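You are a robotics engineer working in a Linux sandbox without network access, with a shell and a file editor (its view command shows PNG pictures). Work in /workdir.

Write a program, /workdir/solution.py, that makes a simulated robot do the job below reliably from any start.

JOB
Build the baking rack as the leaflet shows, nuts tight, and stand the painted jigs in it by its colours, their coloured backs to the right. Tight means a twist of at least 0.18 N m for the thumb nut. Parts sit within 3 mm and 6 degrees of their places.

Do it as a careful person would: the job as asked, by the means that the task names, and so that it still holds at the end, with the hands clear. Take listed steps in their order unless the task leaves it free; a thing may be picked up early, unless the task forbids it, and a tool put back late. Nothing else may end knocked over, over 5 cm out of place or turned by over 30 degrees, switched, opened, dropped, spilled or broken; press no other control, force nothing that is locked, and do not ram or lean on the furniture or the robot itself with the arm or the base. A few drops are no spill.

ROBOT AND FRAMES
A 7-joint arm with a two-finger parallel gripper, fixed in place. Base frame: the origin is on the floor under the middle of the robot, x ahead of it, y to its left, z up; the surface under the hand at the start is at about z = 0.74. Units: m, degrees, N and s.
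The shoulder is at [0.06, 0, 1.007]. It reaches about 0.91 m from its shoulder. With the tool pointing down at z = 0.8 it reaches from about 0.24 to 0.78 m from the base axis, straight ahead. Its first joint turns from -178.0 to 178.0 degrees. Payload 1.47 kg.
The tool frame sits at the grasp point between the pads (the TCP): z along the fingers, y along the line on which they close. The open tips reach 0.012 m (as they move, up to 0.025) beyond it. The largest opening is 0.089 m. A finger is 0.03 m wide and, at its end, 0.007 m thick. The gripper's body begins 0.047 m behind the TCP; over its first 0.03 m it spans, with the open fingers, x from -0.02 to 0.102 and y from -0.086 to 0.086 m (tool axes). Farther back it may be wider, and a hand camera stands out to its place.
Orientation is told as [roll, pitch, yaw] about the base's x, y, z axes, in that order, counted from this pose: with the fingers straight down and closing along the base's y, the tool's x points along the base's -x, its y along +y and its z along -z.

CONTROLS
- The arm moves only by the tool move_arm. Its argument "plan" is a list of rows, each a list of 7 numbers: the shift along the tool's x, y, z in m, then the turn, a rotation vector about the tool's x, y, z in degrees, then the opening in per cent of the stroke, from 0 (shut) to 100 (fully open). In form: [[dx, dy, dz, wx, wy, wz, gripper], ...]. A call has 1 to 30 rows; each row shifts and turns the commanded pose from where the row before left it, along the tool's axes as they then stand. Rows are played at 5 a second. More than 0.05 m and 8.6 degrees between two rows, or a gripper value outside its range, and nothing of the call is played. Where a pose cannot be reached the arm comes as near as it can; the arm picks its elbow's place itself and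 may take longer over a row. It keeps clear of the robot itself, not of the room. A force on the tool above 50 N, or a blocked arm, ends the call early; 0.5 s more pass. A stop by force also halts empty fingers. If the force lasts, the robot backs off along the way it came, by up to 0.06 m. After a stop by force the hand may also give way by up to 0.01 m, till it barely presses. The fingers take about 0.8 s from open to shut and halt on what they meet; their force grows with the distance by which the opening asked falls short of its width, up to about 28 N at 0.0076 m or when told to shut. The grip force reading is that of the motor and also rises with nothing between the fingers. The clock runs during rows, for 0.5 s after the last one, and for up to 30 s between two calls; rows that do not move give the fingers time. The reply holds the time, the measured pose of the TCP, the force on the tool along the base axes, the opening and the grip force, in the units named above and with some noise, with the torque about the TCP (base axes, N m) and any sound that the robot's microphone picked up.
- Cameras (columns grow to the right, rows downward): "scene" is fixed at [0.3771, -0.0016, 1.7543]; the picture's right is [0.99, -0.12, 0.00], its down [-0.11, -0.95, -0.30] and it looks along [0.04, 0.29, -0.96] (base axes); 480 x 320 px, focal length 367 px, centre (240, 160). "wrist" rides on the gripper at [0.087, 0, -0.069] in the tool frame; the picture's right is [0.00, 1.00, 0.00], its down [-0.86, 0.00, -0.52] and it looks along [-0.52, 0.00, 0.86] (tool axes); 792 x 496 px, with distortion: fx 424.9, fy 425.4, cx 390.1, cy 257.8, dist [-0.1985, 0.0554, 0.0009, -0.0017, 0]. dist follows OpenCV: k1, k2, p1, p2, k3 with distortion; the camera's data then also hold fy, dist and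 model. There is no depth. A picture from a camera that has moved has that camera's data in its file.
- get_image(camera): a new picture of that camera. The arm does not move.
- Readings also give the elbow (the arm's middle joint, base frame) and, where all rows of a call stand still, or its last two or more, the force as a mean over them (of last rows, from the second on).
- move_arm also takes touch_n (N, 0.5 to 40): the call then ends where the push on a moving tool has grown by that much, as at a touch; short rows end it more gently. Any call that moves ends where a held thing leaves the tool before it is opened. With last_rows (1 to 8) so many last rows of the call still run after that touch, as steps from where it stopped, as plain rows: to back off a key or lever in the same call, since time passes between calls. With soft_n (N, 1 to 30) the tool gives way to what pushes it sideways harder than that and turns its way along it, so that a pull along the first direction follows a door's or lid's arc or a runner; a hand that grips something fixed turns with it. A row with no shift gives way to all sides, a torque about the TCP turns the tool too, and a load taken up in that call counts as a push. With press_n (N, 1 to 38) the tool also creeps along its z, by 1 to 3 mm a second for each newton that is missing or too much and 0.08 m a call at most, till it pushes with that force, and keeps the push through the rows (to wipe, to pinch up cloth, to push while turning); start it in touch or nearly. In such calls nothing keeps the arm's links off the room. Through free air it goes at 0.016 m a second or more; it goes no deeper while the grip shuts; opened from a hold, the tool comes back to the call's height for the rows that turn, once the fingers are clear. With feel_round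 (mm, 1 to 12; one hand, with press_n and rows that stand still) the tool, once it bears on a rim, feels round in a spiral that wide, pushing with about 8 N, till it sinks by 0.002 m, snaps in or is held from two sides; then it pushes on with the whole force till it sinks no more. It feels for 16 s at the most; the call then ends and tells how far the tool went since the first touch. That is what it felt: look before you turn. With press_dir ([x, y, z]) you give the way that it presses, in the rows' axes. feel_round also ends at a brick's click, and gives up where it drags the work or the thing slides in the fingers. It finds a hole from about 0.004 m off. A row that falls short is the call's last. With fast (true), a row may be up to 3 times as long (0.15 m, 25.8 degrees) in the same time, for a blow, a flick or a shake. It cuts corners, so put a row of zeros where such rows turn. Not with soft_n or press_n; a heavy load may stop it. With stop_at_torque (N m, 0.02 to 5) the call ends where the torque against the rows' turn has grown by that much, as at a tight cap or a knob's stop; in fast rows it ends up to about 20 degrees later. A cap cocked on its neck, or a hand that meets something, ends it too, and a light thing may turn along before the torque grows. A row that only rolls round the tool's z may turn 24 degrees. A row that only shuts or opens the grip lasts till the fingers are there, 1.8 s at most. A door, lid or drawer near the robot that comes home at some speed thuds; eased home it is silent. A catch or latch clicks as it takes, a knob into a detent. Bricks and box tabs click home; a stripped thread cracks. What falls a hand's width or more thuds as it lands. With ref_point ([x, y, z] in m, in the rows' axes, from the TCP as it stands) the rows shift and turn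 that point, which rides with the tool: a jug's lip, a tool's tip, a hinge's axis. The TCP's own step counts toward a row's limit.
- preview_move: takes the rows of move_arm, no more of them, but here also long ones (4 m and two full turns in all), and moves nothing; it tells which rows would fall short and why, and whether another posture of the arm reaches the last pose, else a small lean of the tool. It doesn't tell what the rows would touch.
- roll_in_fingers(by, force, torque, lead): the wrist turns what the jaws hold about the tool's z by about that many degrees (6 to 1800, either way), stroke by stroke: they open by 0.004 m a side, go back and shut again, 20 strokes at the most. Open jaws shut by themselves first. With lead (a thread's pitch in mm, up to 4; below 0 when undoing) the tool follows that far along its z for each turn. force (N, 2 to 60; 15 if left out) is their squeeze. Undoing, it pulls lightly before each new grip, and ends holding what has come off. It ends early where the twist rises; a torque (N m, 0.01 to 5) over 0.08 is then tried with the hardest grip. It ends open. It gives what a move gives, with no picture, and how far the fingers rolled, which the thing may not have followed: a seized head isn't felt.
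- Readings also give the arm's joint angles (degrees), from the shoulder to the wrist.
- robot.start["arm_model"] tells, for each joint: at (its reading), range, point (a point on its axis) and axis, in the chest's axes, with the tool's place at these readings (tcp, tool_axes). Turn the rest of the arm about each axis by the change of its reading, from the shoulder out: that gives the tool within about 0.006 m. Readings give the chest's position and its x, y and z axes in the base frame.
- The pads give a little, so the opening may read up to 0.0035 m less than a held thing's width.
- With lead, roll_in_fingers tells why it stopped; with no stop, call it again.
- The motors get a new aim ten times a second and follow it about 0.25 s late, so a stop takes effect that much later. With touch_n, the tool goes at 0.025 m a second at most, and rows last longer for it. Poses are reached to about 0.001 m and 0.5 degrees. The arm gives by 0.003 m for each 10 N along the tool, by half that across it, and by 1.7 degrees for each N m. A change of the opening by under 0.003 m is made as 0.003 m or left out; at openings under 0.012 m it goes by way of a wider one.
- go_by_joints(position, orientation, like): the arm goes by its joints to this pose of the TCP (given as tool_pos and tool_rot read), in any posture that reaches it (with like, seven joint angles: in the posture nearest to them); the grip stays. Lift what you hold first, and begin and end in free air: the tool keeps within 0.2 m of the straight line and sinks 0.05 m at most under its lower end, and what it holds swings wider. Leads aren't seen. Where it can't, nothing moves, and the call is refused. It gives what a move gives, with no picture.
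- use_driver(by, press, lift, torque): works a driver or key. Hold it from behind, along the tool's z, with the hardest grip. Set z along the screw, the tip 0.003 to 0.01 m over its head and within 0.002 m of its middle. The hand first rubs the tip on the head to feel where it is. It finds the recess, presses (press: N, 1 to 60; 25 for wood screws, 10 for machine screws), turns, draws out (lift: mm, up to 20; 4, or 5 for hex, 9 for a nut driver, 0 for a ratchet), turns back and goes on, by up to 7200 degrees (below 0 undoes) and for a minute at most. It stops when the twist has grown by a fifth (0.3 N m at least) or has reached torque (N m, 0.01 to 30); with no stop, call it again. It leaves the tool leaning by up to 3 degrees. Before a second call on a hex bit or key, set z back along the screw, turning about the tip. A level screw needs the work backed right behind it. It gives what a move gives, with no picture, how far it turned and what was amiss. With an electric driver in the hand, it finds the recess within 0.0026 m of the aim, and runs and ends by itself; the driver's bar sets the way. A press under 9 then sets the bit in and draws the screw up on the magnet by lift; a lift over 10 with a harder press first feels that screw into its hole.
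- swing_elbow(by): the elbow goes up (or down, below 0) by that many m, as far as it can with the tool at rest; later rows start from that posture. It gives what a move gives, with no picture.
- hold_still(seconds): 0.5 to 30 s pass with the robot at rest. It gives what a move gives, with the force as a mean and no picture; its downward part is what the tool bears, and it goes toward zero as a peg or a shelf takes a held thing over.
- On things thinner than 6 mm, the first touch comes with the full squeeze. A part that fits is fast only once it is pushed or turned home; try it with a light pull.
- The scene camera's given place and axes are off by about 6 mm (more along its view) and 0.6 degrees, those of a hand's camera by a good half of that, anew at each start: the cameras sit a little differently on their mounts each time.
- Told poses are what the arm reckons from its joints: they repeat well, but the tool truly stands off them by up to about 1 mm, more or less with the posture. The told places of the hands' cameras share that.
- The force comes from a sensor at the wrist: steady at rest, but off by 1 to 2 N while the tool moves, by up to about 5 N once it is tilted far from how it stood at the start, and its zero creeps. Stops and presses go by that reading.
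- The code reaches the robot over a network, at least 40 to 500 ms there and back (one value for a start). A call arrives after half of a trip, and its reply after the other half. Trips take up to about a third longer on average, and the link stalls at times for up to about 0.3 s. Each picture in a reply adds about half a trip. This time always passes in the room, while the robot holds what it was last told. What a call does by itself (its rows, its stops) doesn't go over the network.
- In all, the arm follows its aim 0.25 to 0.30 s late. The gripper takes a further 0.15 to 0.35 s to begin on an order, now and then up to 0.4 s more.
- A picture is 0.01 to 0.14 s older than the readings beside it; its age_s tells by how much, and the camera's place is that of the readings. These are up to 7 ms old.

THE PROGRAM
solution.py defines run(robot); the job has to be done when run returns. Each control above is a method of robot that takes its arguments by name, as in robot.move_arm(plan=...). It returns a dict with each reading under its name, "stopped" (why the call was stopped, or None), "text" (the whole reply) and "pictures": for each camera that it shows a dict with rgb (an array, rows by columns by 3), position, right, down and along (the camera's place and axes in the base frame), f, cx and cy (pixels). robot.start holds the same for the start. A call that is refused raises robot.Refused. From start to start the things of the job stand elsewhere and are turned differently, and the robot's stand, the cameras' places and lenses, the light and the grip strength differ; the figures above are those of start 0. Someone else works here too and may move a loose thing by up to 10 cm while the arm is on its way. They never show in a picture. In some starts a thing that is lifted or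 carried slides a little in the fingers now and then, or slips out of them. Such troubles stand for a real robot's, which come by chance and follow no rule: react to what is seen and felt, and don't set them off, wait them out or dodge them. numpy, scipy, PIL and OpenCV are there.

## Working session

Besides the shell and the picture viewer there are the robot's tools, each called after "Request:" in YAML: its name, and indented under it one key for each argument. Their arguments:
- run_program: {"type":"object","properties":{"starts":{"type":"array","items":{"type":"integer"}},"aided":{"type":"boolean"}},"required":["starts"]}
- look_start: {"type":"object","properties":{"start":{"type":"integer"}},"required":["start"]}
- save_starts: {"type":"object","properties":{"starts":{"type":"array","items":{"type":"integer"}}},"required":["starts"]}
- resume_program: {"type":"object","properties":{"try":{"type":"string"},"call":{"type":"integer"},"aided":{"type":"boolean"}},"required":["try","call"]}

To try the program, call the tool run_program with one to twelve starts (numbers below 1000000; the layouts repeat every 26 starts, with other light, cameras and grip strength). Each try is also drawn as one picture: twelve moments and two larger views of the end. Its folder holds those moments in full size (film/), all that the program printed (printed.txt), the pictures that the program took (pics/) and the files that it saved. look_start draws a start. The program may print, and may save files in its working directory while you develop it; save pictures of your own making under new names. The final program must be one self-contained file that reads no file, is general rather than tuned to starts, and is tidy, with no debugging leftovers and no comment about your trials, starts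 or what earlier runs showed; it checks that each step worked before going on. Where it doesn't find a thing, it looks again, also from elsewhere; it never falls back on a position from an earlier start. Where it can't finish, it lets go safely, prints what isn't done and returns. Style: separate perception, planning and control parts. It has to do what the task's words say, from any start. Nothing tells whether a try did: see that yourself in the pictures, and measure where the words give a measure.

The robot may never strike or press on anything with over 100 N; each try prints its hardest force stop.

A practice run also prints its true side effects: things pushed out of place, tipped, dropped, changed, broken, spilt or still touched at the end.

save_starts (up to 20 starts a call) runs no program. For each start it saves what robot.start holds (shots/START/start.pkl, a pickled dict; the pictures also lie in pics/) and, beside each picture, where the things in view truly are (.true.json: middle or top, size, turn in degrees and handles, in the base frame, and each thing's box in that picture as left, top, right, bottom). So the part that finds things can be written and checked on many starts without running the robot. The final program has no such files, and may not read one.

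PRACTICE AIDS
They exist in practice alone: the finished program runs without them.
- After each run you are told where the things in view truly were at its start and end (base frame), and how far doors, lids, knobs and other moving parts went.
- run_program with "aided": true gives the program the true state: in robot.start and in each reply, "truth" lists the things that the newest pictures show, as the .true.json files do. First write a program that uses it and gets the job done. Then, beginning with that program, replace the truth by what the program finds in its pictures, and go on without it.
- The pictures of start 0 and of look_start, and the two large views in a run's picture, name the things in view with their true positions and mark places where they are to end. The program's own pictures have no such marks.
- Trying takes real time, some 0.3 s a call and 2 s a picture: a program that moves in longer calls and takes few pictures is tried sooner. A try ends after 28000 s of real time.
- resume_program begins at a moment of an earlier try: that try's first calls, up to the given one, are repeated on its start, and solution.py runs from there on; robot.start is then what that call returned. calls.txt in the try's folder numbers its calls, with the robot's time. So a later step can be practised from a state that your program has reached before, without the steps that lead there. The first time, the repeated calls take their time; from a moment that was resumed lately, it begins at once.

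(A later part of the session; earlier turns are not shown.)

```bash
cd /workdir && cat src/20_shapes.py src/40_search.py
```

```text
# ======================================================================================
# Models of the things (dimensions in millimetres)
# ======================================================================================

# What a pixel can show, one bit each.
(FLOOR, TABLE, WOOD, PAPER, PLATE, HOLDER_TOP, BAR_TOP, FLANK, HOLE, STUD, BRASS, BRASS_END, KNURL,
 NUT_TOP, BELLY, EYE, WIRE, BLUE, BRONZE, PINK, GREEN, FINGER) = (1 << bit for bit in range(22))
COLOURS = {"blue": BLUE, "bronze": BRONZE, "pink": PINK, "green": GREEN}
PAINT = BLUE | BRONZE | PINK | GREEN
BRIGHT_METAL = HOLDER_TOP | BAR_TOP
GREY_METAL = PLATE | FLOOR                        # from close by, the two look alike

PLATE_HEIGHT = 8
STUD_X = 106
BAR_HEIGHT, EAR_THICKNESS, BAR_WIDTH = 28, 10, 18
BAR_SLOTS = (-72, -36, 0, 36, 72)
HOLDER_HEIGHT = 30
HOLDER_SLOTS = tuple(itertools.product((-22, 22), (-92, -46, 0, 46, 92)))
NUT_HEIGHT, NUT_WIDTH = 15, 25
SPACER_WIDTH = 14
JIG_THICKNESS = 12
JIG_HEAD = np.array([-4.5, 0, 23]) * MM          # where a jig's head is thickest
JIG_HOOK = np.array([4, 0, -38.5]) * MM          # the lowest point of its hook
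JIG_IN_SLOT = pose(rot(Y, -7), np.array([-8.5, 0, 14]) * MM)   # seen from the mouth of the slot
JIG_ENTERING = pose(rot(Y, -4), np.array([-6, 0, 14]) * MM)    # with its hook in the slot's middle
JIG_EDGES = pose(rot(Y, 8), np.array([-5.1, 0, 22]) * MM)      # x runs across its head, belly to back
FACET_ANGLE = 13.5            # belly and back are ridges: pinched there, a jig spins onto a facet


def by_the_edges(hold):
    """Whether a tool with this pose in a jig's frame pinches its belly and its back."""
    return abs(hold[0, 1]) > 0.7


def spin_in(hold):
    x, y, _ = JIG_EDGES[:3, :3].T @ hold[:3, 1]
    return np.degrees(np.arctan(y / x))


def on_facet(hold, side):
    """The hold on a jig's edges once the jig has spun onto the facet on this side of its back."""
    return JIG_EDGES @ pose(rot(Z, side * FACET_ANGLE - spin_in(hold))) @ inverse(JIG_EDGES) @ hold


def circle(radius, z, centre=(0, 0), count=20):
    angles = np.arange(count) * 2 * np.pi / count
    return np.column_stack([centre[0] + radius * np.cos(angles),
                            centre[1] + radius * np.sin(angles), np.full(count, z)])


def rectangle(half_x, half_y, z, centre=(0, 0)):
    return np.array([[centre[0] + a * half_x, centre[1] + b * half_y, z]
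                     for a, b in ((1, -1), (1, 1), (-1, 1), (-1, -1))], float)


def spread_over(quads, spacing):
    """Points all over four-cornered faces, about `spacing` apart."""
    points = []
    for a, b, c, d in quads:
        u, v = (np.linspace(0, 1, int(max(distance(p, q), distance(r, s)) / spacing) + 2)[:, None]
                for p, q, r, s in ((a, b, d, c), (a, d, b, c)))
        near, far = a + u * (b - a), d + u * (c - d)
        points.append((near + v[:, None] * (far - near)).reshape(-1, 3))
    return np.vstack(points)


def thinned(points, spacing):
    cells = np.round(points / spacing).astype(int) @ (1, 1 << 16, 1 << 32)
    return points[np.unique(cells, return_index=True)[1]]


class Shape:
    """A surface of labelled faces. The labels in `body` together make up its silhouette."""

    def __init__(self, name, body=0):
        self.name, self.body = name, body
        self.faces, self.face_labels, self.edges = [], [], []
        self.boxes = []                           # (pose, half sizes) of its solid cores
        self.wire = np.zeros((0, 3))

    def loft(self, rings, labels):
        """Joins rings that run anticlockwise, from the bottom to the top."""
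        rings = np.array(rings, float) * MM
        rows, count = len(rings) - 1, rings.shape[1]
        labels = np.broadcast_to(np.reshape(labels, (rows, -1)), (rows, count))
        onward = np.roll(rings, -1, axis=1)
        quads = np.stack([rings[:-1], onward[:-1], onward[1:], rings[1:]], axis=2)
        normals = unit(np.cross(quads[:, :, 2] - quads[:, :, 0], quads[:, :, 3] - quads[:, :, 1]))
        self.faces += list(quads.reshape(-1, 4, 3))
        self.face_labels += list(labels.ravel())

        def side(i, j):
            return normals[i, j], labels[i, j], quads[i, j].mean(axis=0)

        for i, j in itertools.product(range(rows), range(count)):
            self.edges.append((rings[i, j], rings[i + 1, j], side(i, j), side(i, j - 1)))
            if i:
                self.edges.append((rings[i, j], onward[i, j], side(i, j), side(i - 1, j)))
        return self

    def block(self, half_x, half_y, bottom, top, top_label, side_label=0):
        self.solid((0, 0, (bottom + top) / 2), (half_x, half_y, (top - bottom) / 2))
        return self.loft([rectangle(0, 0, bottom), rectangle(half_x, half_y, bottom),
                          rectangle(half_x, half_y, top), rectangle(0, 0, top)],
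                         [side_label, side_label, top_label])

    def solid(self, centre, half_sizes, turn=None):
        self.boxes.append((pose(turn, np.array(centre) * MM), np.array(half_sizes) * MM))
        return self

    def lathe(self, profile, labels, centre=(0, 0), count=20):
        return self.loft([circle(radius, z, centre, count) for radius, z in profile], labels)

    def patch(self, rim, label, hole=False):
        """A flat outline that has `label` inside it or, if it is a hole, around it."""
        rim = np.array(rim, float) * MM
        middle = rim.mean(axis=0)
        normal = unit(np.cross(rim[1] - rim[0], rim[2] - rim[1]))
        for a, b in zip(rim, np.roll(rim, -1, axis=0)):
            toward = a + b - middle if hole else middle
            self.edges.append((a, b, (normal, label, toward), (normal, 0, toward)))
        return self

    def finish(self, spacing):
        """Samples the edges for fitting, the faces for searching and both for collision checks."""
        starts, ends = (np.array([edge[k] for edge in self.edges]) for k in (0, 1))
        normals, labels, middles = (np.array([[edge[2][k], edge[3][k]] for edge in self.edges])
                                    for k in range(3))
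        counts = np.ceil(np.linalg.norm(ends - starts, axis=1) / (spacing * MM) - 1e-6).astype(int)
        index = np.repeat(np.arange(len(counts)), counts)
        shares = np.concatenate([(np.arange(n) + 0.5) / n for n in counts if n])
        self.points = starts[index] + (ends - starts)[index] * shares[:, None]
        self.tangents = unit(ends - starts)[index]
        self.normals, self.labels = normals[index], labels[index]
        self.inward = unit(middles[index] - self.points[:, None])

        self.skin = thinned(np.vstack([spread_over(self.faces, spacing * 0.6 * MM), self.wire]), MM)

        faces, rng = np.array(self.faces), np.random.default_rng(0)
        areas = np.cross(faces[:, 2] - faces[:, 0], faces[:, 3] - faces[:, 1])
        sizes = np.cumsum(np.linalg.norm(areas, axis=1))
        index = np.searchsorted(sizes, (np.arange(100) + 0.5) / 100 * sizes[-1])
        self.marks = np.einsum("nk,nki->ni", rng.dirichlet(np.ones(4), 100), faces[index])
        self.mark_normals, self.mark_labels = unit(areas[index]), np.array(self.face_labels)[index]
        return self

    def outline(self, eye, up=Z):
        """The edge samples at which a region ends, seen from `eye`; `up` is the vertical.

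        Gives their points, their tangents, the directions into the region and its labels."""
        facing = np.einsum("nki,ni->nk", self.normals, unit(eye - self.points))
        side = np.argmax(np.where(self.labels != 0, facing, -1), axis=1)
        index = np.arange(len(side))
        labels, near, far = self.labels[index, side], facing[index, side], facing[index, 1 - side]
        silhouette = (near > 0) & (far <= 0)
        border = (near > 0.15) & (far > 0) & (self.labels[:, 0] != self.labels[:, 1])
        keep = (silhouette | border) & (labels != 0)
        labels = np.where(silhouette & ((labels & self.body) != 0), self.body, labels)
        along = np.diff(self.wire, axis=0)
        return (np.vstack([self.points[keep], self.wire[1:] - along / 2]),
                np.vstack([self.tangents[keep], unit(along)]),
                np.vstack([self.inward[index, side][keep], np.tile([0.6, 0.8, 0], (len(along), 1))]),
                np.concatenate([labels[keep], np.full(len(along), WIRE)]))


def make_stand():
    """x runs to the right and y to the rear, where the long studs are."""
    shape = Shape("stand").block(124.8, 62.3, 0, 7.7, GREY_METAL)
    for x, (y, top) in itertools.product((-STUD_X, STUD_X), ((36, 78), (-36, 52.2))):
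        shape.lathe([(2.9, 8), (2.9, top - 1), (1.9, top), (0, top)], [STUD] * 3, (x, y), 10)
    return shape.finish(3)


def make_bar():
    shape = Shape("bar").block(118, 9.1, BAR_HEIGHT - EAR_THICKNESS, BAR_HEIGHT, BRIGHT_METAL)
    shape.block(92.5, 9.1, 0, BAR_HEIGHT - EAR_THICKNESS, 0)
    for x in (-STUD_X, STUD_X):
        shape.patch(circle(3.45, BAR_HEIGHT, (x, 0), 12), BRIGHT_METAL, hole=True)
    for x in BAR_SLOTS:
        shape.patch(rectangle(12, 2.9, BAR_HEIGHT, (x, 0)), BRIGHT_METAL, hole=True)
    return shape.finish(3)


def make_fallen_bar():
    """A bar that lies on its side, with its top toward y."""
    half = np.array([(92.5, -14), (92.5, 4), (118, 4), (118, 14)])
    rim = np.vstack([half, half[::-1] * (-1, 1)])
    rings = [np.insert(ring, 2, z, axis=1) for ring, z in ((rim, 0), (rim, 18.2), (0 * rim + (0, 9), 18.2))]
    return Shape("fallen bar").solid((0, 0, 9), (92.5, 14, 9)).loft(rings, [0, BRIGHT_METAL | PLATE]).finish(3)


def make_holder():
    shape = Shape("holder").block(43.1, 110.1, 0, 30.2, BRIGHT_METAL)
    for centre in HOLDER_SLOTS:
        shape.patch(rectangle(12, 2.9, 30.2, centre), BRIGHT_METAL, hole=True)
    return shape.finish(3)


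def make_peg_board():
    shape = Shape("peg board", WOOD).block(53, 114.5, 0, 12, WOOD, WOOD)
    for centre in itertools.product((-25, 25), (-84, -28, 28, 84)):
        shape.lathe([(2.5, 12), (2.5, 19), (0, 19)], [0, 0], centre, 6)
    return shape.finish(3)


def make_other_board():
    """The board of the other job; what stands on it counts as one block."""
    shape = Shape("other board", WOOD).block(64, 125.5, 0, 12, WOOD, WOOD)
    return shape.loft([rectangle(48, 108, 12), rectangle(48, 108, 55), rectangle(0, 0, 55)], [0, 0]).finish(3)


def make_leaflet():
    """Its foot lies along x, and it leans back toward y."""
    lean = rot(X, 60)
    sheet = rectangle(210, 150, 0, (0, 156)) @ lean.T
    shape = Shape("leaflet").patch(sheet, PAPER).loft([sheet, sheet * 0 + sheet.mean(axis=0)], [0])
    shape.loft([rectangle(330, 10, 500, (0, 200)), rectangle(330, 0, 510, (0, 200))], [0])   # the wall
    return shape.solid(lean @ (0, 156, -3), (211, 156, 3), lean).finish(6)


def make_spacer(name, length):
    end = length / 2 - 0.2
    profile = [(0, -end), (3.2, -end), (7.05, -end), (7.05, end), (3.2, end), (0, end)]
    shape = Shape(name, BRASS | BRASS_END | HOLE)
    shape.length = length
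    shape.solid((0, 0, 0), (6.5, 6.5, length / 2 + 1))
    return shape.lathe(profile, [HOLE, BRASS_END, BRASS, BRASS_END, HOLE]).finish(2)


class Nut(Shape):
    """A knurled disc on a collar. Its flat faces are told from the knurl only when they are level."""

    def __init__(self):
        super().__init__("nut", KNURL | NUT_TOP | HOLE)
        profile = [(0, -7.4), (2.9, -7.4), (7, -7.4), (7, -2.1), (12.1, -2.1), (12.4, -1.5),
                   (12.4, 6.8), (12.1, 7.4), (2.9, 7.4), (0, 7.4)]
        self.lathe(profile, [HOLE] + [NUT_TOP] * 3 + [KNURL] * 3 + [NUT_TOP, HOLE], count=24)
        self.solid((0, 0, 2.5), (11, 11, 6)).finish(2.5)
        self.length, self.mark_labels[:] = NUT_HEIGHT, self.body

    def outline(self, eye, up=Z):
        points, tangents, inward, labels = super().outline(eye)
        rays = points - eye
        at_disc = points + rays * (-1.5 * MM - points[:, 2:]) / rays[:, 2:]
        rim = (points[:, 2] > -2.2 * MM) & (np.hypot(*points[:, :2].T) > 9 * MM)
        keep = np.where(labels == self.body, rim | (np.hypot(*at_disc[:, :2].T) > 12.4 * MM), abs(up[2]) > 0.85)
        return points[keep], tangents[keep], inward[keep], labels[keep]


def make_jig():
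    """z runs from the hook to the nose, x from the white belly to the coloured back."""
    sections = [                                 # z, back, belly, half thickness, paint line
        (-8.2, -4.2, -4.2, 0, -4.2), (-8.2, -2.1, -6.3, 2.1, -4.2), (-6.7, -1.3, -7.1, 2.9, -4.2),
        (-0.5, -1.4, -7, 2.8, -4.2), (0.5, -0.9, -7.5, 3, -4.2), (5, 1.8, -10.3, 4.3, -4.6),
        (10, 3.55, -12.6, 5.4, -5.3), (16, 5, -14.7, 5.9, -5.8), (22, 6.2, -15.4, 6.1, -5.9),
        (27, 7.05, -14.2, 6, -5.1), (31, 7, -11.5, 5.4, -3.5), (35, 6.6, -6.8, 4.2, -0.8),
        (38.3, 5.2, -1.3, 2.2, 2.4), (40, 3.25, 3.25, 0, 3.25)]
    rings = []
    for z, back, belly, thickness, line in sections:
        middle, half = (back + belly) / 2, (back - belly) / 2
        edge = np.arccos((line - middle) / max(half, 1e-3))
        angles = np.concatenate([np.linspace(-edge, edge, 11)[:-1],
                                 np.linspace(edge, 2 * np.pi - edge, 11)[:-1]])
        rings.append(np.column_stack([middle + half * np.cos(angles), thickness * np.sin(angles),
                                      np.full(20, z)]))
    labels = np.full((len(rings) - 1, 20), PAINT)
    labels[4:, 10:] = BELLY
    shape = Shape("jig", PAINT | BELLY | EYE).loft(rings, labels)
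    shape.solid((-4, 0, 20), (10, 6, 15))
    for turn in (-90, 90):
        shape.patch(circle(3.4, 5.9, count=10) @ rot(X, turn).T + (0, 0, 28.9), EYE)
    bend = np.radians(np.linspace(180, 360, 12))
    shape.wire = MM * np.vstack([
        np.linspace((-4.2, 0, -9), (-4.4, 0, -29.5), 10)[:-1],
        np.column_stack([4 + 8.4 * np.cos(bend), 0 * bend, -29.5 + 8.4 * np.sin(bend)]),
        np.linspace((12.4, 0, -29.5), (12.4, 0, -15), 7)[1:]])
    return shape.finish(2.5)


def fingertip(opening):
    """How far the fingers reach beyond the TCP."""
    return float(np.interp(opening, (0.02, 0.03, 0.04, 0.053, 0.07, 0.089),
                           (0.025, 0.0246, 0.0237, 0.0217, 0.018, 0.012)))


def make_open_fingers():
    """The tips of the fully opened fingers, in the tool's frame."""
    shape = Shape("fingers", FINGER)
    for side in (0, 180):
        rings = [rectangle(half, depth, y, (0, -middle)) @ (rot(Z, side) @ rot(X, -90)).T
                 for half, depth, middle, y in ((0, 0, -7, 44.4), (14.3, 17, -6.8, 44.4),
                                                (14.7, 17, -6.1, 46.6), (14.7, 17, -6.1, 52.2),
                                                (0, 0, -7, 52.2))]
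        shape.loft(rings, [FINGER] * 4)
    shape.edges = [edge for edge in shape.edges if max(edge[0][2], edge[1][2]) > 0]
    return shape.finish(1.5)


STAND, BAR, HOLDER, PEG_BOARD = make_stand(), make_bar(), make_holder(), make_peg_board()
OTHER_BOARD, LEAFLET, OPEN_FINGERS = make_other_board(), make_leaflet(), make_open_fingers()
LONG_SPACER, SHORT_SPACER = make_spacer("long spacer", 50), make_spacer("short spacer", 24)
NUT, JIG, FALLEN_BAR = Nut(), make_jig(), make_fallen_bar()
BARS = (BAR, FALLEN_BAR)
SMALL_PARTS = (LONG_SPACER, SHORT_SPACER, NUT, JIG)
GOOD_FIT = 0.35                                   # the least quality of a fit that counts as found


def resting_turns(shape):
    """The ways in which a small part can come to rest on a level top."""
    if shape is JIG:
        return [rot(X, side * 93) @ rot(Z, -side * spin) for side in (1, -1) for spin in (0, FACET_ANGLE)]
    return [rot(X, tilt) for tilt in ((0, 46, 90, 180) if shape is NUT else (0, 90))]


@dataclass(eq=False)
class Thing:
    shape: Shape
    pose: np.ndarray
    colour: str = ""
    views: list = field(default_factory=list)     # the pictures that show it where it now is
    quality: float = 1.0                          # of its fit to them
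    handled: float = 0                            # how often the hand has moved it
    doubts: int = 0                               # how often a last look has upset a plan for it
    failed_picks: list = field(default_factory=list)
    idle_runs: int = 0                            # how often a nut was turned without getting tight
    tight: bool = False
    built_in: bool = False

    @property
    def name(self):
        return f"{self.colour} {self.shape.name}".strip()

    @property
    def sure(self):
        return self.built_in or self.quality > GOOD_FIT and len(self.failed_picks) < 2

    @property
    def centre(self):
        return apply(self.pose, JIG_HEAD) if self.shape is JIG else self.pose[:3, 3]

    @property
    def skin(self):
        return apply(self.pose, self.shape.skin)


# ======================================================================================
# Perception: finding things
# ======================================================================================

NOMINAL_TABLE_HEIGHT = 0.74
RESTING = trust((6 * MM, 6 * MM, 0.01 * MM), (0.01, 0.01, 10))


class PlanMap:
    """How far the views agree that a level plane shows some labels: from -1 (no) to 1 (yes)."""

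    CELL = 4 * MM

    def __init__(self, views, labels, height, centre, radius, against=-1):
        steps = np.arange(-radius, radius, self.CELL)
        self.origin = np.array([centre[0] - radius, centre[1] - radius, height])
        points = self.origin + np.dstack([*np.meshgrid(steps + radius, steps + radius),
                                          np.zeros((len(steps),) * 2)])
        total = weights = 0
        for view in views:
            pixels, seen = view.unhidden(points)
            shown = view.label_at(pixels)
            seen &= shown & (labels | against) != 0
            total = total + seen * np.where(shown & labels, 1, -1)
            weights = weights + seen
        self.values = (total / (weights + 0.1)).astype(np.float32)

    def at(self, points):
        cells = np.clip(np.round((points - self.origin) / self.CELL).astype(int), 0, len(self.values) - 1)
        return self.values[cells[..., 1], cells[..., 0]]

    def take_rectangle(self, length, width):
        """The pose and score of the best rectangle of that size, which then leaves the map."""
        size, best = len(self.values), (-np.inf,)
        inner = tuple(int(side / self.CELL / 2) * 2 + 1 for side in (length, width))
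        outer = (inner[0] + 4, inner[1] + 4)
        for yaw in np.arange(0, 180, 3.0):
            turn = cv2.getRotationMatrix2D((size / 2, size / 2), yaw, 1)
            turned = cv2.warpAffine(self.values, turn, (size, size))
            inside, both = (cv2.boxFilter(turned, -1, box, normalize=False) for box in (inner, outer))
            scores = inside / np.prod(inner) - 0.3 * (both - inside) / (np.prod(outer) - np.prod(inner))
            _, score, _, at = cv2.minMaxLoc(scores)
            if score > best[0]:
                best = score, yaw, cv2.invertAffineTransform(turn) @ (*at, 1)
        score, yaw, at = best
        corners = cv2.boxPoints((tuple(at), inner, yaw))
        cv2.fillConvexPoly(self.values, np.round(corners).astype(np.int32), -0.5)
        return flat_pose(*(self.origin + self.CELL * np.append(at, 0)), yaw), score


# The labels, height, length and width of the top by which a large thing is found.
TOPS = {STAND: (PLATE | STUD, 0.008, 0.25, 0.125), BAR: (BAR_TOP | HOLE, 0.028, 0.236, 0.018),
        HOLDER: (HOLDER_TOP | HOLE, 0.03, 0.22, 0.086), PEG_BOARD: (WOOD, 0.012, 0.229, 0.106),
        OTHER_BOARD: (WOOD, 0.012, 0.251, 0.128), LEAFLET: (PAPER, 0.005, 0.42, 0.04),
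        FALLEN_BAR: (BRIGHT_METAL | PLATE, 0.018, 0.19, 0.028)}


def find_large(views, shape, table, centre, radius, tries=2):
    """The places of this shape on the table within `radius` of `centre`, the likeliest first."""
    labels, height, length, width = TOPS[shape]
    against = TABLE | FLOOR | PAPER if labels == WOOD else -1     # the boards are crowded with things
    plan = PlanMap(views, labels, table + height, centre, radius + length / 2, against)
    found = []
    for _ in range(tries):
        top, score = plan.take_rectangle(length, width)
        if score < 0.2:
            break
        foot = shifted(top, -height * Z)
        turns = (0, 180) if shape in (STAND, LEAFLET, FALLEN_BAR) else (0,) if shape is BAR else (90,)
        lead = -0.02 * Y if shape is LEAFLET else np.zeros(3)
        fits = [fit(views, shape, foot @ pose(rot(Z, turn)) @ pose(p=lead), LEVEL, (16, 10, 6, 4, 3))
                for turn in turns]
        place, evidence = max(fits, key=lambda result: result[1].support)
        if distance(place[:2, 3], centre[:2]) < radius:
            found.append((score + evidence.quality, Thing(shape, place, views=views[:1], quality=evidence.quality)))
    return [thing for _, thing in sorted(found, key=lambda pair: -pair[0])]


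def match_faces(views, shape, turns, places, blocks):
    """For many poses at once: how much of the surface falls on pixels with its labels."""
    points = np.einsum("nij,kj->nki", turns, shape.marks) + places[:, None]
    normals = np.einsum("nij,kj->nki", turns, shape.mark_normals)
    scores = np.zeros(len(turns))
    for view in views:
        if view.unhidden(places[:1], blocks)[1][0]:
            pixels, seen = view.project(points)
            labels = view.label_at(pixels)
            worth = np.select([labels & shape.mark_labels != 0, labels & (shape.body | FINGER) != 0],
                              [1, 0.1], -1)
            facing = np.maximum(normals @ unit(view.eye - places[0]), 0)
            scores += (worth * facing * seen).sum(axis=1)
    return scores


def free_fits(views, shape, point, blocks):
    """The best fits, turned any way, of a small part of which only a point within it is known."""
    rng = np.random.default_rng(0)
    anchor = JIG_HEAD if shape is JIG else np.zeros(3)
    turns = Rotation.random(700 if shape is JIG else 250, rng).as_matrix()
    anchors = np.tile(point, (len(turns), 1))
    if shape is LONG_SPACER:
        anchors[1:] += turns[1:, :, 2] * rng.uniform(-0.02, 0.02, (len(turns) - 1, 1))
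    for spread in (1, 0.7, 0.45, 0.3, 0):
        scores = match_faces(views[:4], shape, turns, anchors - turns @ anchor, blocks)
        best = []
        for k in np.argsort(-scores)[:200]:
            axes = slice(None) if shape is JIG else slice(2, 3)
            if all(np.abs(turns[k] - turns[j])[:, axes].max() > 0.25 for j in best):
                best.append(k)
            if len(best) == 8:
                break
        if spread:
            jitter = rng.normal(size=(len(best), 40, 6)) * spread
            jitter[:, 0] = 0
            anchors = (anchors[best, None] + 3.5 * MM * jitter[..., :3]).reshape(-1, 3)
            turns = (Rotation.from_rotvec(0.25 * jitter[..., 3:].reshape(-1, 3)).as_matrix()
                     @ np.repeat(turns[best], 40, axis=0))
    return [fit(views, shape, pose(turns[k], anchors[k] - turns[k] @ anchor), blocks=blocks) for k in best[:3]]


def resting_fits(views, shape, point, blocks, ground):
    """The best fits of a small part that rests near the point on a level top at this height."""
    anchor = JIG_HEAD if shape is JIG else np.zeros(3)
    steps = np.linspace(-1, 1, 5) * (0.02 if shape is LONG_SPACER else 0.007)
    spots = point + np.array([(x, y, 0) for x in steps for y in steps])
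    starts = []
    for turn in resting_turns(shape):
        turns = np.array([rot(Z, yaw) @ turn for yaw in range(0, 360, 360 if abs(turn[2, 2]) > 0.99 else 15)])
        turns, places = np.repeat(turns, len(spots), axis=0), (spots - (turns @ anchor)[:, None]).reshape(-1, 3)
        places[:, 2] = ground - (shape.skin @ turn[2]).min()
        scores = match_faces(views[:4], shape, turns, places, blocks)
        starts.append(pose(turns[scores.argmax()], places[scores.argmax()]))
    prior = trust((6 * MM, 6 * MM, 0.1 * MM), (1, 1, 10)) if shape is JIG else RESTING
    return [fit(views, shape, start, prior, (14, 9, 6, 4, 3, 3), blocks) for start in starts]


def nearest_views(views, point, blocks, count=6):
    """Views that show the point from near by, and from different sides."""
    left, chosen = [view for view in views if view.unhidden(point[None], blocks)[1][0]], []

    def cost(view):
        apart = min((angle_between(view.eye - point, other.eye - point) for other in chosen), default=25)
        return distance(view.eye, point) + 0.008 * max(0, 25 - apart)

    while left and len(chosen) < count:
        left.sort(key=cost)
        chosen.append(left.pop(0))
    return chosen


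def give_depth(views, point):
    """Whether the views see the point from sides that differ enough to tell how far away it is."""
    return any(angle_between(first.eye - point, second.eye - point) > 15
               for first, second in itertools.combinations(views, 2))


def jig_colour(views, place):
    points = apply(place, JIG.marks[JIG.mark_labels == PAINT])
    labels = np.concatenate([view.label_at(view.project(points)[0]) for view in views])
    return max(COLOURS, key=lambda name: np.count_nonzero(labels == COLOURS[name]))


def share_showing(labels, views, part, blocks):
    """The share of the part's visible surface at whose place the views show one of the labels."""
    points, normals = apply(part.pose, part.shape.marks), part.shape.mark_normals @ part.pose[:3, :3].T
    showing = total = 0
    for view in views:
        pixels, seen = view.unhidden(points, blocks)
        seen &= normals @ unit(view.eye - part.centre) > 0.3
        showing += np.count_nonzero(view.label_at(pixels[seen]) & labels)
        total += np.count_nonzero(seen)
    return showing / (total + 5)


def cover(mask, view, thing):
    """Marks the pixels that a small part accounts for."""
    pixels, seen = view.project(apply(thing.pose, thing.shape.points[::2]))
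    if seen.any():
        hull = cv2.convexHull(np.round(pixels).astype(np.int32))
        cv2.fillConvexPoly(mask, hull, 1)
        cv2.polylines(mask, [hull], True, 1, 5)


KINDS = ((BRASS | BRASS_END, (LONG_SPACER, SHORT_SPACER)), (KNURL | NUT_TOP, (NUT,)),
         (PAINT | BELLY | EYE, (JIG,)))


def unexplained(view, labels, things):
    """Per pixel: 1 where it shows the labels, -1 where not, 0 where a known small part is."""
    known = np.zeros(view.labels.shape[1:], np.uint8)
    for thing in things:
        if thing.shape in SMALL_PARTS:
            cover(known, view, thing)
    region = cv2.morphologyEx(view.region(labels), cv2.MORPH_CLOSE, np.ones((9, 9), np.uint8))
    return np.where(known, 0, 2 * region.astype(np.int8) - 1).astype(np.int8)


def blob_rays(view, votes, table):
    """Points at all likely heights on the rays through the unexplained blobs of one view."""
    solid = cv2.morphologyEx((votes > 0).astype(np.uint8), cv2.MORPH_OPEN, np.ones((5, 5), np.uint8))
    _, _, stats, centroids = cv2.connectedComponentsWithStats(solid)
    heights = table + np.arange(0.005, 0.115, 0.003)
    rays = [view.pose[:3, :3] @ view.camera.ray(centroid)
            for centroid, area in zip(centroids[1:], stats[1:, cv2.CC_STAT_AREA]) if area > 60]
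    return [view.eye + ray * ((heights - view.eye[2]) / ray[2])[:, None] for ray in rays if ray[2] < 0]


def discover(views, things, wanted, table, allowed, identify):
    """The parts of the wanted shapes that are not yet among `things`.

    `allowed` tests their places, and `identify` gives the part that best fits at a point."""
    blocks = Blocks(thing for thing in things if thing.shape not in SMALL_PARTS)
    found = []
    for labels, shapes in KINDS:
        refuted = []
        for _ in range(30 if set(shapes) & set(wanted) else 0):
            votes = [unexplained(view, labels, things + found) for view in views]
            rays = [ray for view, vote in zip(views, votes) for ray in blob_rays(view, vote, table)]
            if not rays:
                break
            points = np.vstack(rays)
            ayes = noes = 0
            for view, vote in zip(views, votes):
                pixels, seen = view.unhidden(points, blocks)
                soft = cv2.blur(vote.astype(np.float32), (13, 13))
                value = seen * cv2.remap(soft, pixels[None].astype(np.float32), None, 0)[0]
                ayes, noes = ayes + np.maximum(value, 0), noes + np.maximum(-value, 0)
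            scores = np.where(allowed(points) & (ayes > 1.2), (ayes - 2 * noes) / (ayes + noes + 1), 0)
            for point in refuted:
                scores[np.linalg.norm(points - point, axis=1) < 0.015] = 0
            if scores.max() < 0.15:
                break
            point = points[scores.argmax()]
            near = nearest_views(views, point, blocks)
            thing = identify(shapes, point, near, blocks)
            apart = all(distance(thing.centre, other.centre) > 0.008 for other in things + found
                        if other.shape in SMALL_PARTS)
            filled = give_depth(near, point) and share_showing(thing.shape.body, near, thing, blocks) > 0.8
            if thing.quality > GOOD_FIT - 0.17 * filled and apart:
                found.append(thing)
            else:
                refuted.append(point)
    return found
```

```bash
cd /workdir && cat src/45_scene.py src/65_looking.py src/80_job.py
```

```text
# ======================================================================================
# Perception: the scene
# ======================================================================================

PART_COUNTS = {BAR: 2, LONG_SPACER: 2, SHORT_SPACER: 2, NUT: 4, JIG: 10}
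BACKGROUND = FLOOR | TABLE | WOOD | PAPER | PLATE | BRIGHT_METAL | FLANK
ON_THE_TABLE = trust((2 * MM, 2 * MM, 0.1 * MM), (0.02, 0.02, 1))
FAR_ON_THE_TABLE = trust((15 * MM, 15 * MM, 0.1 * MM), (0.02, 0.02, 10))


def find_hold(view, shape, hold):
    """The tool's pose in the frame of the part that it holds, and how well the picture bears it out."""
    axes, pivot = view.tool[:3, :3], view.tool @ pose(p=0.015 * Z)
    snug = trust((0.5 * MM, 0.3 * MM, 0.5 * MM), (0.4, 0.3 if shape is JIG else 1, 0.6), axes)
    slack = trust((3 * MM, 0.3 * MM, 4 * MM), (1, 12, 1), axes)
    start = view.tool @ inverse(hold)
    place, evidence = fit([view], shape, start, snug, (6, 4, 3))
    to_beat = max(evidence.quality + (0.2 if shape is JIG else 0.08), GOOD_FIT + 0.1)
    for turn, drop in ((0, 0), (0, 5), (15, 0), (-15, 0))[:0 if shape in BARS else None]:
        slid = shifted(pivot @ pose(rot(Y, turn)) @ inverse(pivot) @ start, -drop * MM * Z)
        other = fit([view], shape, slid, slack, (20, 14, 9, 6, 4, 3))
        if other[1].quality > to_beat:
            (place, evidence), to_beat = other, other[1].quality + 0.03
    return inverse(place) @ view.tool if evidence.quality > GOOD_FIT else hold, evidence.quality


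class Scene:
    """Where all things are, as far as the pictures have shown."""

    def __init__(self, camera, robot):
        self.camera, self.robot = camera, robot
        self.table = NOMINAL_TABLE_HEIGHT
        self.things, self.stand, self.table_map = [], None, None
        self.lost = 0                             # how many parts the last search did not find

    def all(self, *shapes):
        return [thing for thing in self.things if thing.shape in shapes]

    def others(self, *things):
        return [thing for thing in self.things if thing not in things]

    def missing(self):
        return (sum(max(0, count - len(self.all(shape))) for shape, count in PART_COUNTS.items())
                - len(self.all(FALLEN_BAR)))

    def on_table(self, points):
        return self.table_map.at(points) > 0.018

    def in_work_area(self, points):
        inside = (self.table_map.at(points) > -0.02) & (np.linalg.norm(points - self.stand.centre, axis=-1) < 0.48)
        for board in self.all(OTHER_BOARD):
            inside &= (np.abs(apply(inverse(board.pose), points))[..., :2] > (0.064, 0.125)).any(axis=-1)
        for leaflet in self.all(LEAFLET):
            x, y, z = np.moveaxis(apply(inverse(leaflet.pose), points), -1, 0)
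            inside &= (np.abs(x) > 0.21) | (y < 0.577 * z - 0.003)
        return inside

    # ---- the first survey

    def find_stand(self, views, centre, radius):
        stands = [stand for stand in find_large(views, STAND, self.table, centre, radius) if stand.quality > 0.05]
        if stands:
            self.things, self.stand = stands[:1], stands[0]
        return bool(stands)

    def find_furniture(self, views):
        """Finds the large things round the stand, and with them the camera's true place."""
        def find(shape, tries, radius=0.42):
            return find_large(views, shape, self.table, self.stand.centre, radius, tries)

        exact = [self.stand] + find(HOLDER, 1) + [bar for bar in find(BAR, 3) if bar.quality > 0.1][:2]
        calibrate(self.camera, views, exact, (8, 6, 4, 3, 3))
        self.table = float(np.mean([thing.pose[2, 3] for thing in exact]))
        boards = find(PEG_BOARD, 2, 0.32)[:1]
        if boards:                                # the other job's board lies beyond it
            side = np.sign((boards[0].centre - self.stand.centre) @ self.stand.pose[:3, 0])
            beyond = boards[0].centre + 0.215 * side * self.stand.pose[:3, 0]
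            boards += find_large(views, OTHER_BOARD, self.table, beyond, 0.11)[:1]
        leaflets = [leaflet for leaflet in find(LEAFLET, 2, 0.8) if
                    leaflet.pose[:3, 1] @ unit(self.stand.centre - self.robot) > 0.5]
        self.things = exact + boards + leaflets
        self.map_table(views)

    def map_table(self, views):
        """Maps how far each spot lies inside the table's edge."""
        plan = PlanMap(views, TABLE | WOOD, self.table, self.stand.centre, 0.55, FLOOR | PLATE | FINGER)
        wood = cv2.morphologyEx(np.uint8(plan.values > 0.3), cv2.MORPH_OPEN, np.ones((3, 3), np.uint8))
        _, parts, stats, _ = cv2.connectedComponentsWithStats(wood)
        largest = parts == 1 + stats[1:, cv2.CC_STAT_AREA].argmax()
        top = cv2.fillConvexPoly(np.zeros_like(wood), cv2.convexHull(cv2.findNonZero(np.uint8(largest))), 1)
        inward, outward = (cv2.distanceTransform(mask, cv2.DIST_L2, 5) for mask in (top, 1 - top))
        plan.values = (inward - outward) * plan.CELL
        self.table_map = plan

    # ---- keeping up with changes

    def update(self, views, held=None):
        """Brings the things into line with new views. Tells whether one of them had moved or gone."""
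        changed = False
        for thing in self.others(held):
            if thing.shape in (STAND, HOLDER, *BARS) and not thing.built_in:
                changed |= self.follow_large(thing, views)
        for part in self.others(held):
            if part.shape in SMALL_PARTS and not part.built_in:
                changed |= self.follow_part(part, views)
        if len(views) > 1:
            self.look_for_more(views)
        return changed

    def look_for_more(self, views):
        while len(self.all(*BARS)) < PART_COUNTS[BAR] and (bar := self.find_bar(views)):
            self.things.append(bar)
        shapes = [shape for shape in SMALL_PARTS if sum(part.sure for part in self.all(shape)) < PART_COUNTS[shape]]
        for part in discover(views, self.things, shapes, self.table, self.in_work_area, self.identify):
            self.settle(part)
            self.things.append(part)

    def find_bar(self, views, instead_of=None):
        """One more bar that the views show, upright or fallen, on the table or propped up; else None."""
        blocks, options = Blocks(self.others(instead_of)), []
        taken = [other.skin for other in self.all(HOLDER, *BARS) if other is not instead_of]
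        for lift, shape in itertools.product((0, 0.012, 0.035), BARS):
            for bar in find_large(views, shape, self.table + lift, self.stand.centre, 0.42, 4):
                prior = trust(15 * MM, (2, 8, 10), bar.pose[:3, :3]) if lift else ON_THE_TABLE
                bar.pose, evidence = fit(views, shape, bar.pose, prior, (16, 10, 6, 4, 3, 3), blocks)
                bar.quality, merit = evidence.quality, evidence.quality - 0.1 * (lift > 0)
                if (merit > GOOD_FIT and evidence.seen > 100 and bar.skin[:, 2].min() > self.table - 3 * MM
                        and all(np.linalg.norm((skin - bar.centre)[:, :2], axis=1).min() > 7 * MM for skin in taken)):
                    options.append((merit, bar))
        return max(options, key=lambda option: option[0], default=(0, None))[1]

    def identify(self, shapes, point, views, blocks, instead_of=None):
        """The part of one of the shapes that best explains what the views show at the point."""
        options = []
        for shape in shapes:
            likely = resting_fits(views, shape, point, blocks, self.ground_under(point))
            likely += [fit(views, shape, seat, trust(2 * MM, 5), blocks=blocks) for seat in self.seats()
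                       if shape is JIG and distance(apply(seat, JIG_HEAD), point) < 0.018]
            for bonus, fits in ((0.05, likely), (0, free_fits(views, shape, point, blocks))):
                for place, evidence in fits:
                    part = Thing(shape, place, "", views, evidence.quality)
                    options.append((evidence.support + evidence.seen * (bonus - self.oddness(part, instead_of)), part))
        part = max(options, key=lambda option: option[0])[1]
        part.colour = jig_colour(views, part.pose) if part.shape is JIG else ""
        return part

    def oddness(self, part, instead_of):
        """What it takes off the quality of a fit that it is sunk into the ground or hangs in the air."""
        skin = part.skin
        gap = (skin[:, 2].min() - self.ground_under(part.centre)) / MM
        if gap < 0:
            return 0 if part.shape is JIG and part.pose[2, 2] > 0.9 else np.clip(0.1 * (-gap - 1.5), 0, 0.4)
        if gap > 2:
            others = np.vstack([thing.skin for thing in self.others(part, instead_of)])
            others = others[(np.linalg.norm(others - part.centre, axis=1) < 0.07) & (others[:, 2] < skin[:, 2].max())]
            if KDTree(skin).query(others, distance_upper_bound=3 * MM)[0].min(initial=np.inf) == np.inf:
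                return min(0.3, 0.08 * (gap - 2))
        return 0

    def move_large(self, thing, place):
        """Moves a large thing, and with the stand all that is built onto it."""
        motion = place @ inverse(thing.pose)
        for rider in self.things:
            if rider is thing or (rider.built_in and thing is self.stand):
                rider.pose = rigid(motion @ rider.pose)

    def follow_large(self, thing, views):
        bars = [bar for bar in self.all(BAR) if bar.built_in and thing is self.stand]
        riders = [(BAR, inverse(thing.pose) @ bar.pose) for bar in bars]
        blocks = Blocks(self.others(thing))
        lifted = thing.shape in BARS and (thing.pose[2, 3] > self.table + 2 * MM or not thing.views)

        def refit(start, prior=FAR_ON_THE_TABLE, reaches=(24, 16, 10, 6, 4, 3)):
            prior = trust(5 * MM, (2, 4, 3), start[:3, :3]) if lifted else prior
            return fit(views, thing.shape, start, prior, reaches, blocks, riders)

        place, evidence = refit(thing.pose, ON_THE_TABLE, (8, 5, 3, 3))
        if evidence.seen < 60:
            return False
        if evidence.quality < GOOD_FIT:
            to_beat = max(GOOD_FIT, evidence.quality + 0.25)
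            found = find_large(views, thing.shape, self.table, thing.centre, 0.13) if len(views) > 1 else []
            for start in [thing, *found]:
                if all(distance(start.centre, other.centre) > 0.015 for other in self.others(thing)):
                    far, far_evidence = refit(start.pose)
                    if far_evidence.seen > 60 and far_evidence.quality > to_beat:
                        place, evidence, to_beat = far, far_evidence, far_evidence.quality
        if thing.shape in BARS and evidence.quality < 0.85:       # its long edges fit even if it has slid
            slid, slid_evidence = max((refit(place @ pose(p=slide * X)) for slide in np.arange(-0.096, 0.1, 0.008)),
                                      key=lambda result: result[1].support)
            if (slid_evidence.support > evidence.support + 0.1 * evidence.seen
                    and slid_evidence.quality > max(GOOD_FIT, evidence.quality + 0.08)):
                place, evidence = slid, slid_evidence
        thing.quality = evidence.quality
        if evidence.quality < GOOD_FIT:
            return thing.shape in BARS and self.trace_bar(thing, views) or evidence.quality < -0.1
        if place[2, 3] < self.table + 2 * MM and place[2, 2] > 0.998:
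            place = level(place, place[2, 3])
        rim = thing.skin[::50]
        moved = np.linalg.norm(apply(place @ inverse(thing.pose), rim) - rim, axis=1).max()
        self.move_large(thing, place)
        thing.views = views[:1]
        return moved > 3 * MM

    def trace_bar(self, bar, views):
        """Looks for a bar that does not fit its place any more. Tells whether it has moved or gone."""
        blocks = Blocks(self.others(bar))
        close = [view for view in views if distance(view.eye, bar.centre) < 0.36
                 and view.unhidden(bar.centre[None] + 0.03 * Z, blocks)[1][0]]
        if len(close) < 2:
            return False
        found = self.find_bar(views, bar)
        if found and distance(found.centre, bar.centre) < 0.13:
            bar.shape, bar.pose, bar.views, bar.quality = found.shape, found.pose, found.views, found.quality
            return True
        if bar.quality < 0:
            self.things.remove(bar)
        return bar.quality < 0

    def follow_part(self, part, views):
        blocks = Blocks(self.others(part))
        before = part.centre
        showing = [view for view in nearest_views(views, before, blocks, 4) if distance(view.eye, before) < 0.45]
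        if not give_depth(showing, before):
            showing = [view for view in showing if distance(view.eye, before) < 0.3]
        if not showing:
            return False
        together = nearest_views(showing + part.views, part.centre, None, 4)

        def refit(some, reaches):
            place, _ = fit(some, part.shape, part.pose, LOOSELY if give_depth(some, before) else SAME_HEIGHT,
                           reaches, blocks)
            evidence = fit(showing, part.shape, place, reaches=(3,), blocks=blocks)[1]
            return replace(part, pose=place, views=some, quality=evidence.quality), evidence.seen

        def merit(option):
            return option.quality - self.oddness(option, part)

        kept, seen = refit(together, (7, 5, 3, 3))
        fresh = kept
        if kept.quality < 0.65 and len(together) > len(showing):
            fresh, seen = refit(showing, (14, 9, 6, 4, 3))
        if merit(fresh) < 0.55 and give_depth(showing, before):
            shapes = next(shapes for _, shapes in KINDS if part.shape in shapes)
            fresh = max(fresh, self.identify(shapes, before, showing, blocks, part),
                        key=lambda option: merit(option) - 0.1 * (option is not fresh))
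        apart = all(distance(fresh.centre, other.centre) > 0.008
                    for other in self.others(part) if other.shape in SMALL_PARTS)
        if kept.quality > GOOD_FIT and merit(kept) > merit(fresh) - 0.15:
            part.pose, part.views, part.quality = kept.pose, together, kept.quality
        elif fresh.quality > GOOD_FIT + 0.1 and seen > 25 and apart:
            part.shape, part.pose, part.views, part.quality = fresh.shape, fresh.pose, showing, fresh.quality
        elif len(views) > 1 and share_showing(BACKGROUND, showing, part, blocks) > 0.35:
            self.things.remove(part)
            return True
        else:
            part.views, part.quality = part.views or showing, kept.quality
        if part.shape is JIG and len(part.views) > 1 and part.quality > GOOD_FIT:
            part.colour = jig_colour(part.views, part.pose)
        self.settle(part)
        return distance(before, part.centre) > 3 * MM

    def slots(self):
        """The mouths of all slots, each way round, with the thing that they are in."""
        mouths = [(holder, (x, y, HOLDER_HEIGHT)) for holder in self.all(HOLDER) for x, y in HOLDER_SLOTS]
        mouths += [(bar, (x, 0, BAR_HEIGHT)) for bar in self.all(BAR) for x in BAR_SLOTS]
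        return [(base, pose(rot(Z, turn), np.array(at) * MM)) for base, at in mouths for turn in (0, 180)]

    def seats(self):
        return [base.pose @ mouth @ JIG_IN_SLOT for base, mouth in self.slots()]

    def ground_under(self, point):
        ground = self.table
        for thing in self.things:
            if thing.shape not in (*SMALL_PARTS, LEAFLET):
                for place, half in thing.shape.boxes:
                    local = apply(inverse(thing.pose @ place), point)
                    if (np.abs(local[:2]) < half[:2]).all() and local[2] > half[2]:
                        ground = max(ground, point[2] - local[2] + half[2])
        return ground

    def settle(self, part):
        """A part that nearly rests on a level top, or stands in a slot, is taken to do so exactly."""
        ground, axis = self.ground_under(part.centre), part.pose[:3, 2]
        if part.shape is not JIG:
            lying = part.shape is not NUT and abs(axis[2]) < 0.35
            resting = Z * np.sign(axis[2]) if abs(axis[2]) > 0.95 else unit(axis * (1, 1, 0)) if lying else axis
            rest = pose(turn_onto(axis, resting) @ part.pose[:3, :3], part.pose[:3, 3])
            gap = apply(rest, part.shape.skin)[:, 2].min() - ground
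            if abs(gap) < 4 * MM:
                blocks = Blocks(self.others(part))
                rest, resting_fit = fit(part.views, part.shape, shifted(rest, -gap * Z), RESTING, (6, 4, 3), blocks)
                free_fit = fit(part.views, part.shape, part.pose, reaches=(3,), blocks=blocks)[1]
                if resting_fit.quality > free_fit.quality - 0.15 or angle_between(axis, resting) < 5:
                    part.pose = rest
        elif axis[2] > 0.9:
            for seat in self.seats():
                if distance(apply(seat, JIG_HEAD), part.centre) < 8 * MM and turn_between(seat, part.pose) < 40:
                    turn = turn_onto(seat[:3, 2], axis) @ seat[:3, :3]
                    part.pose = pose(turn, part.centre - turn @ JIG_HEAD)
        elif 0 < (sunk := ground - part.skin[:, 2].min()) < 3 * MM:
            part.pose = shifted(part.pose, sunk * Z)
# ======================================================================================
# Control: travelling and looking
# ======================================================================================

class Scout:
    """Takes the hand about above the things, and keeps the scene up to date with its camera."""

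    def __init__(self, robot):
        self.robot, self.arm = robot, Arm(robot)
        self.camera = WristCamera(robot.start)
        self.scene = Scene(self.camera, self.arm.kinematics.shoulder)
        self.held, self.hold = None, None         # the part in the fingers, the tool's pose in its frame

    def picture(self):
        return View(self.camera, self.robot.get_image(camera="wrist")["pictures"]["wrist"])

    def reach(self):
        return Reach(self.arm.kinematics, self.scene.others(self.held), self.scene.table)

    def hand(self):
        width = round(self.arm.width, 3)
        hand = hand_between(width, width)
        return hand.holding(apply(inverse(self.hold), self.held.shape.skin)) if self.held else hand

    def rise(self):
        """Goes straight up to the travel height."""
        lack = self.scene.table + TRAVEL_HEIGHT - self.hand().lowest(self.arm.aim)
        if lack > 2 * MM:
            self.arm.move(shifted(self.arm.aim, lack * Z))

    def swing(self, posture, tool, splits=3):
        """Goes to a posture by the joints: in one go, else in parts, else by rows along the same way."""
        arm = self.arm
        try:
            arm.swing(posture, tool)
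        except NoWay:
            middle = (arm.posture + posture) / 2
            if splits:
                self.swing(middle, arm.kinematics.tool_at(middle), splits - 1)
                self.swing(posture, tool, splits - 1)
            else:
                arm.move(arm.kinematics.tool_at(middle), tool, step=0.015)
        if arm.stopped:
            raise Trouble(f"stopped on the way ({arm.stopped})")

    def travel(self, station, reach):
        arm = self.arm
        way = reach.route(arm.posture, station.posture, self.hand(), 0.03 if self.held else 1)
        if way:
            for posture in way[:-1]:
                self.swing(posture, arm.kinematics.tool_at(posture))
            self.swing(station.posture, station.above)
        if not way or distance(arm.tool[:3, 3], station.above[:3, 3]) > 5 * MM or turn_between(arm.tool, station.above) > 3:
            arm.kinematics.refused.append(station.posture)
            raise NoWay("there is no clear way for the arm")

    def views_of(self, target, count=2, span=0.2, headroom=TRAVEL_HEIGHT, earlier=(), near_side=False):
        """Pictures of the target from sides that differ from each other and from the earlier ones."""
        if self.arm.opening < FULL_OPENING:
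            self.arm.set_opening(FULL_OPENING)
        reach, views = self.reach(), list(earlier)
        blocks = Blocks(thing for thing in self.scene.things if distance(thing.centre, target) > 0.03)
        options = []
        for farther in (0, 0.08, 0.16):
            if len(options) < count:
                options += reach.viewpoints(self.camera.mount, target, span + farther, headroom, blocks)
        if near_side:
            outward = unit((target - self.arm.kinematics.shoulder) * (1, 1, 0))
            options = [(back, station) for back, station in options if back @ outward < 0.2]

        def cost(option):
            back, station = option
            apart = min((angle_between(back, view.eye - target) for view in views), default=90)
            return station.cost + np.abs(station.posture - self.arm.posture).max() / 100 + max(0, 38 - apart) / 6

        while options and len(views) < len(earlier) + count:
            options.sort(key=cost)
            _, station = options.pop(0)
            try:
                self.travel(station, reach)
            except NoWay:
                continue
            views.append(self.picture())
        return views

    def look_at(self, target, count=2, span=0.2, earlier=()):
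        self.scene.update(self.views_of(target, count, span, earlier=earlier))

    def spot(self, across, away):
        """A point on the table, from the stand along its edges: to the right and away from the robot."""
        stand = self.scene.stand.pose
        side = np.sign(stand[:3, 1] @ (stand[:3, 3] - self.arm.kinematics.shoulder))
        return apply(stand, (side * across, side * away, 0))

    def high_views(self, targets):
        return [view for target in targets for view in self.views_of(target, 2, 0.4, 0.29, near_side=True)]

    def find_stand(self):
        """Looks from high up where the scene camera points and, failing that, all round."""
        overview, shoulder = self.robot.start["pictures"]["scene"], self.arm.kinematics.shoulder
        eye, along = np.array(overview["position"]), np.array(overview["along"])
        aim = eye + along * (self.scene.table - eye[2]) / along[2]
        for turn in (0, 30, -30, 65, -65, 100, -100):
            target = shoulder + rot(Z, turn) @ (aim - shoulder)
            views = self.high_views([target])
            calibrate(self.camera, views, [], (30, 20, 12, 6, 3))
            if self.scene.find_stand(views, target, 0.27):
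                return views
        raise Trouble("the stand was not found")

    def first_survey(self):
        views = self.find_stand()
        views += self.high_views([self.spot(-0.15, 0.02), self.spot(0.33, 0.02)])
        self.scene.find_furniture(views)
        views += self.sweep(0.0, 1)
        self.scene.find_furniture(views)
        self.scene.update(views)

    def sweep(self, offset, count):
        """Pictures of the whole work area."""
        across = np.linspace(-0.26, 0.29, 6) + offset
        spots = [(x, -0.15 + offset) for x in across] + [(x, 0.05 + offset) for x in across[::-1]]
        views = []
        for spot in spots:
            last = views[-1:]
            views += self.views_of(self.spot(*spot), count, 0.27, earlier=last)[len(last):]
        return views
# ======================================================================================
# The job
# ======================================================================================

class Job:
    MOVES_PER_PLACE = 8
    TIME_LIMIT = 9000         # in seconds

    def __init__(self, robot):
        self.worker = Worker(robot)
        self.scene, self.steps = self.worker.scene, leaflet_steps()
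        self.strategy, self.searches = None, 0

    def do(self):
        self.worker.first_survey()
        self.strategy = Strategy(self.worker.arm.kinematics, self.scene, self.steps)
        for _ in range(3):
            for step in self.steps:
                if not self.complete(step) and step[0].shape is not JIG:
                    return
            if self.check_rack():
                return

    def complete(self, step):
        """Works on one step of the leaflet. Tells whether it is done."""
        patience = 6 + self.MOVES_PER_PLACE * len(self.take_stock(step))
        while (places := self.take_stock(step)) and patience > 0 and self.worker.arm.reading["t"] < self.TIME_LIMIT:
            try:
                patience -= 1 if self.work_toward(places) else 5
            except Stale as stale:
                patience -= 0.5
                self.safely(self.worker.rise)
                self.safely(self.worker.look_at, stale.spot, 2, 0.22)
            except Trouble as trouble:
                patience -= 1
                print(trouble)
                self.safely(self.worker.recover)
        return not places

    def safely(self, action, *arguments):
        try:
            action(*arguments)
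        except Trouble as trouble:
            print(f"while sorting that out: {trouble}")
            self.worker.recover()

    def work_toward(self, places):
        """Makes the next move and tells whether there was one. If not, it looks at the parts anew."""
        parts = self.strategy.parts_for(places) + self.scene.all(FALLEN_BAR)
        if self.scene.missing() > self.scene.lost or all(len(part.failed_picks) > 2 for part in parts):
            self.search()
        move = self.strategy.next_move(places)
        if move:
            self.worker.carry_out(move)
            return True
        print("no move was found for: " + ", ".join(place.name for place in places))
        for part in parts:
            self.worker.look_at(part.centre, 3, 0.17)
        self.search()
        return False

    def search(self):
        """Looks the whole work area over for missing parts, from other points each time."""
        self.searches += 1
        self.scene.update(self.worker.sweep(0.03 * np.sin(2.4 * self.searches), 1))
        self.scene.lost = self.scene.missing()

    def take_stock(self, step):
        """Counts the parts that were seen to sit at places of this step as built in; gives the open places."""
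        for place in step:
            for part in filter(place.takes, self.scene.things):
                if (not place.part and part.views and misfit(part, place, self.scene.stand) < 1
                        and (part.shape is not NUT or part.tight)):
                    place.part, part.built_in = part, True
                    part.pose = seated(part, place, self.scene.stand)
        return [place for place in step if not place.part]

    def check_rack(self):
        """Looks the finished rack over. Tells whether all jigs still stand in their places."""
        rows = [step for step in self.steps if step[0].shape is JIG]
        for place in itertools.chain(*rows):
            if place.part:
                place.part.built_in, place.part = False, None
        self.worker.look_at(self.scene.stand.centre + 0.07 * Z, 4, 0.2)
        return not any([self.take_stock(row) for row in rows])

    def leave(self):
        """Lets go, takes the hand clear and tells what is not done."""
        if self.worker.held:
            self.safely(self.worker.recover)
        self.worker.rise()
        undone = [place.name for step in self.steps for place in step if not place.part]
        print("Not done: " + ", ".join(undone) if undone else "The rack is built and all jigs stand in it.")


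def run(robot):
    job = Job(robot)
    try:
        job.do()
    except Trouble as trouble:
        print(f"Giving up: {trouble}")
    job.leave()
```

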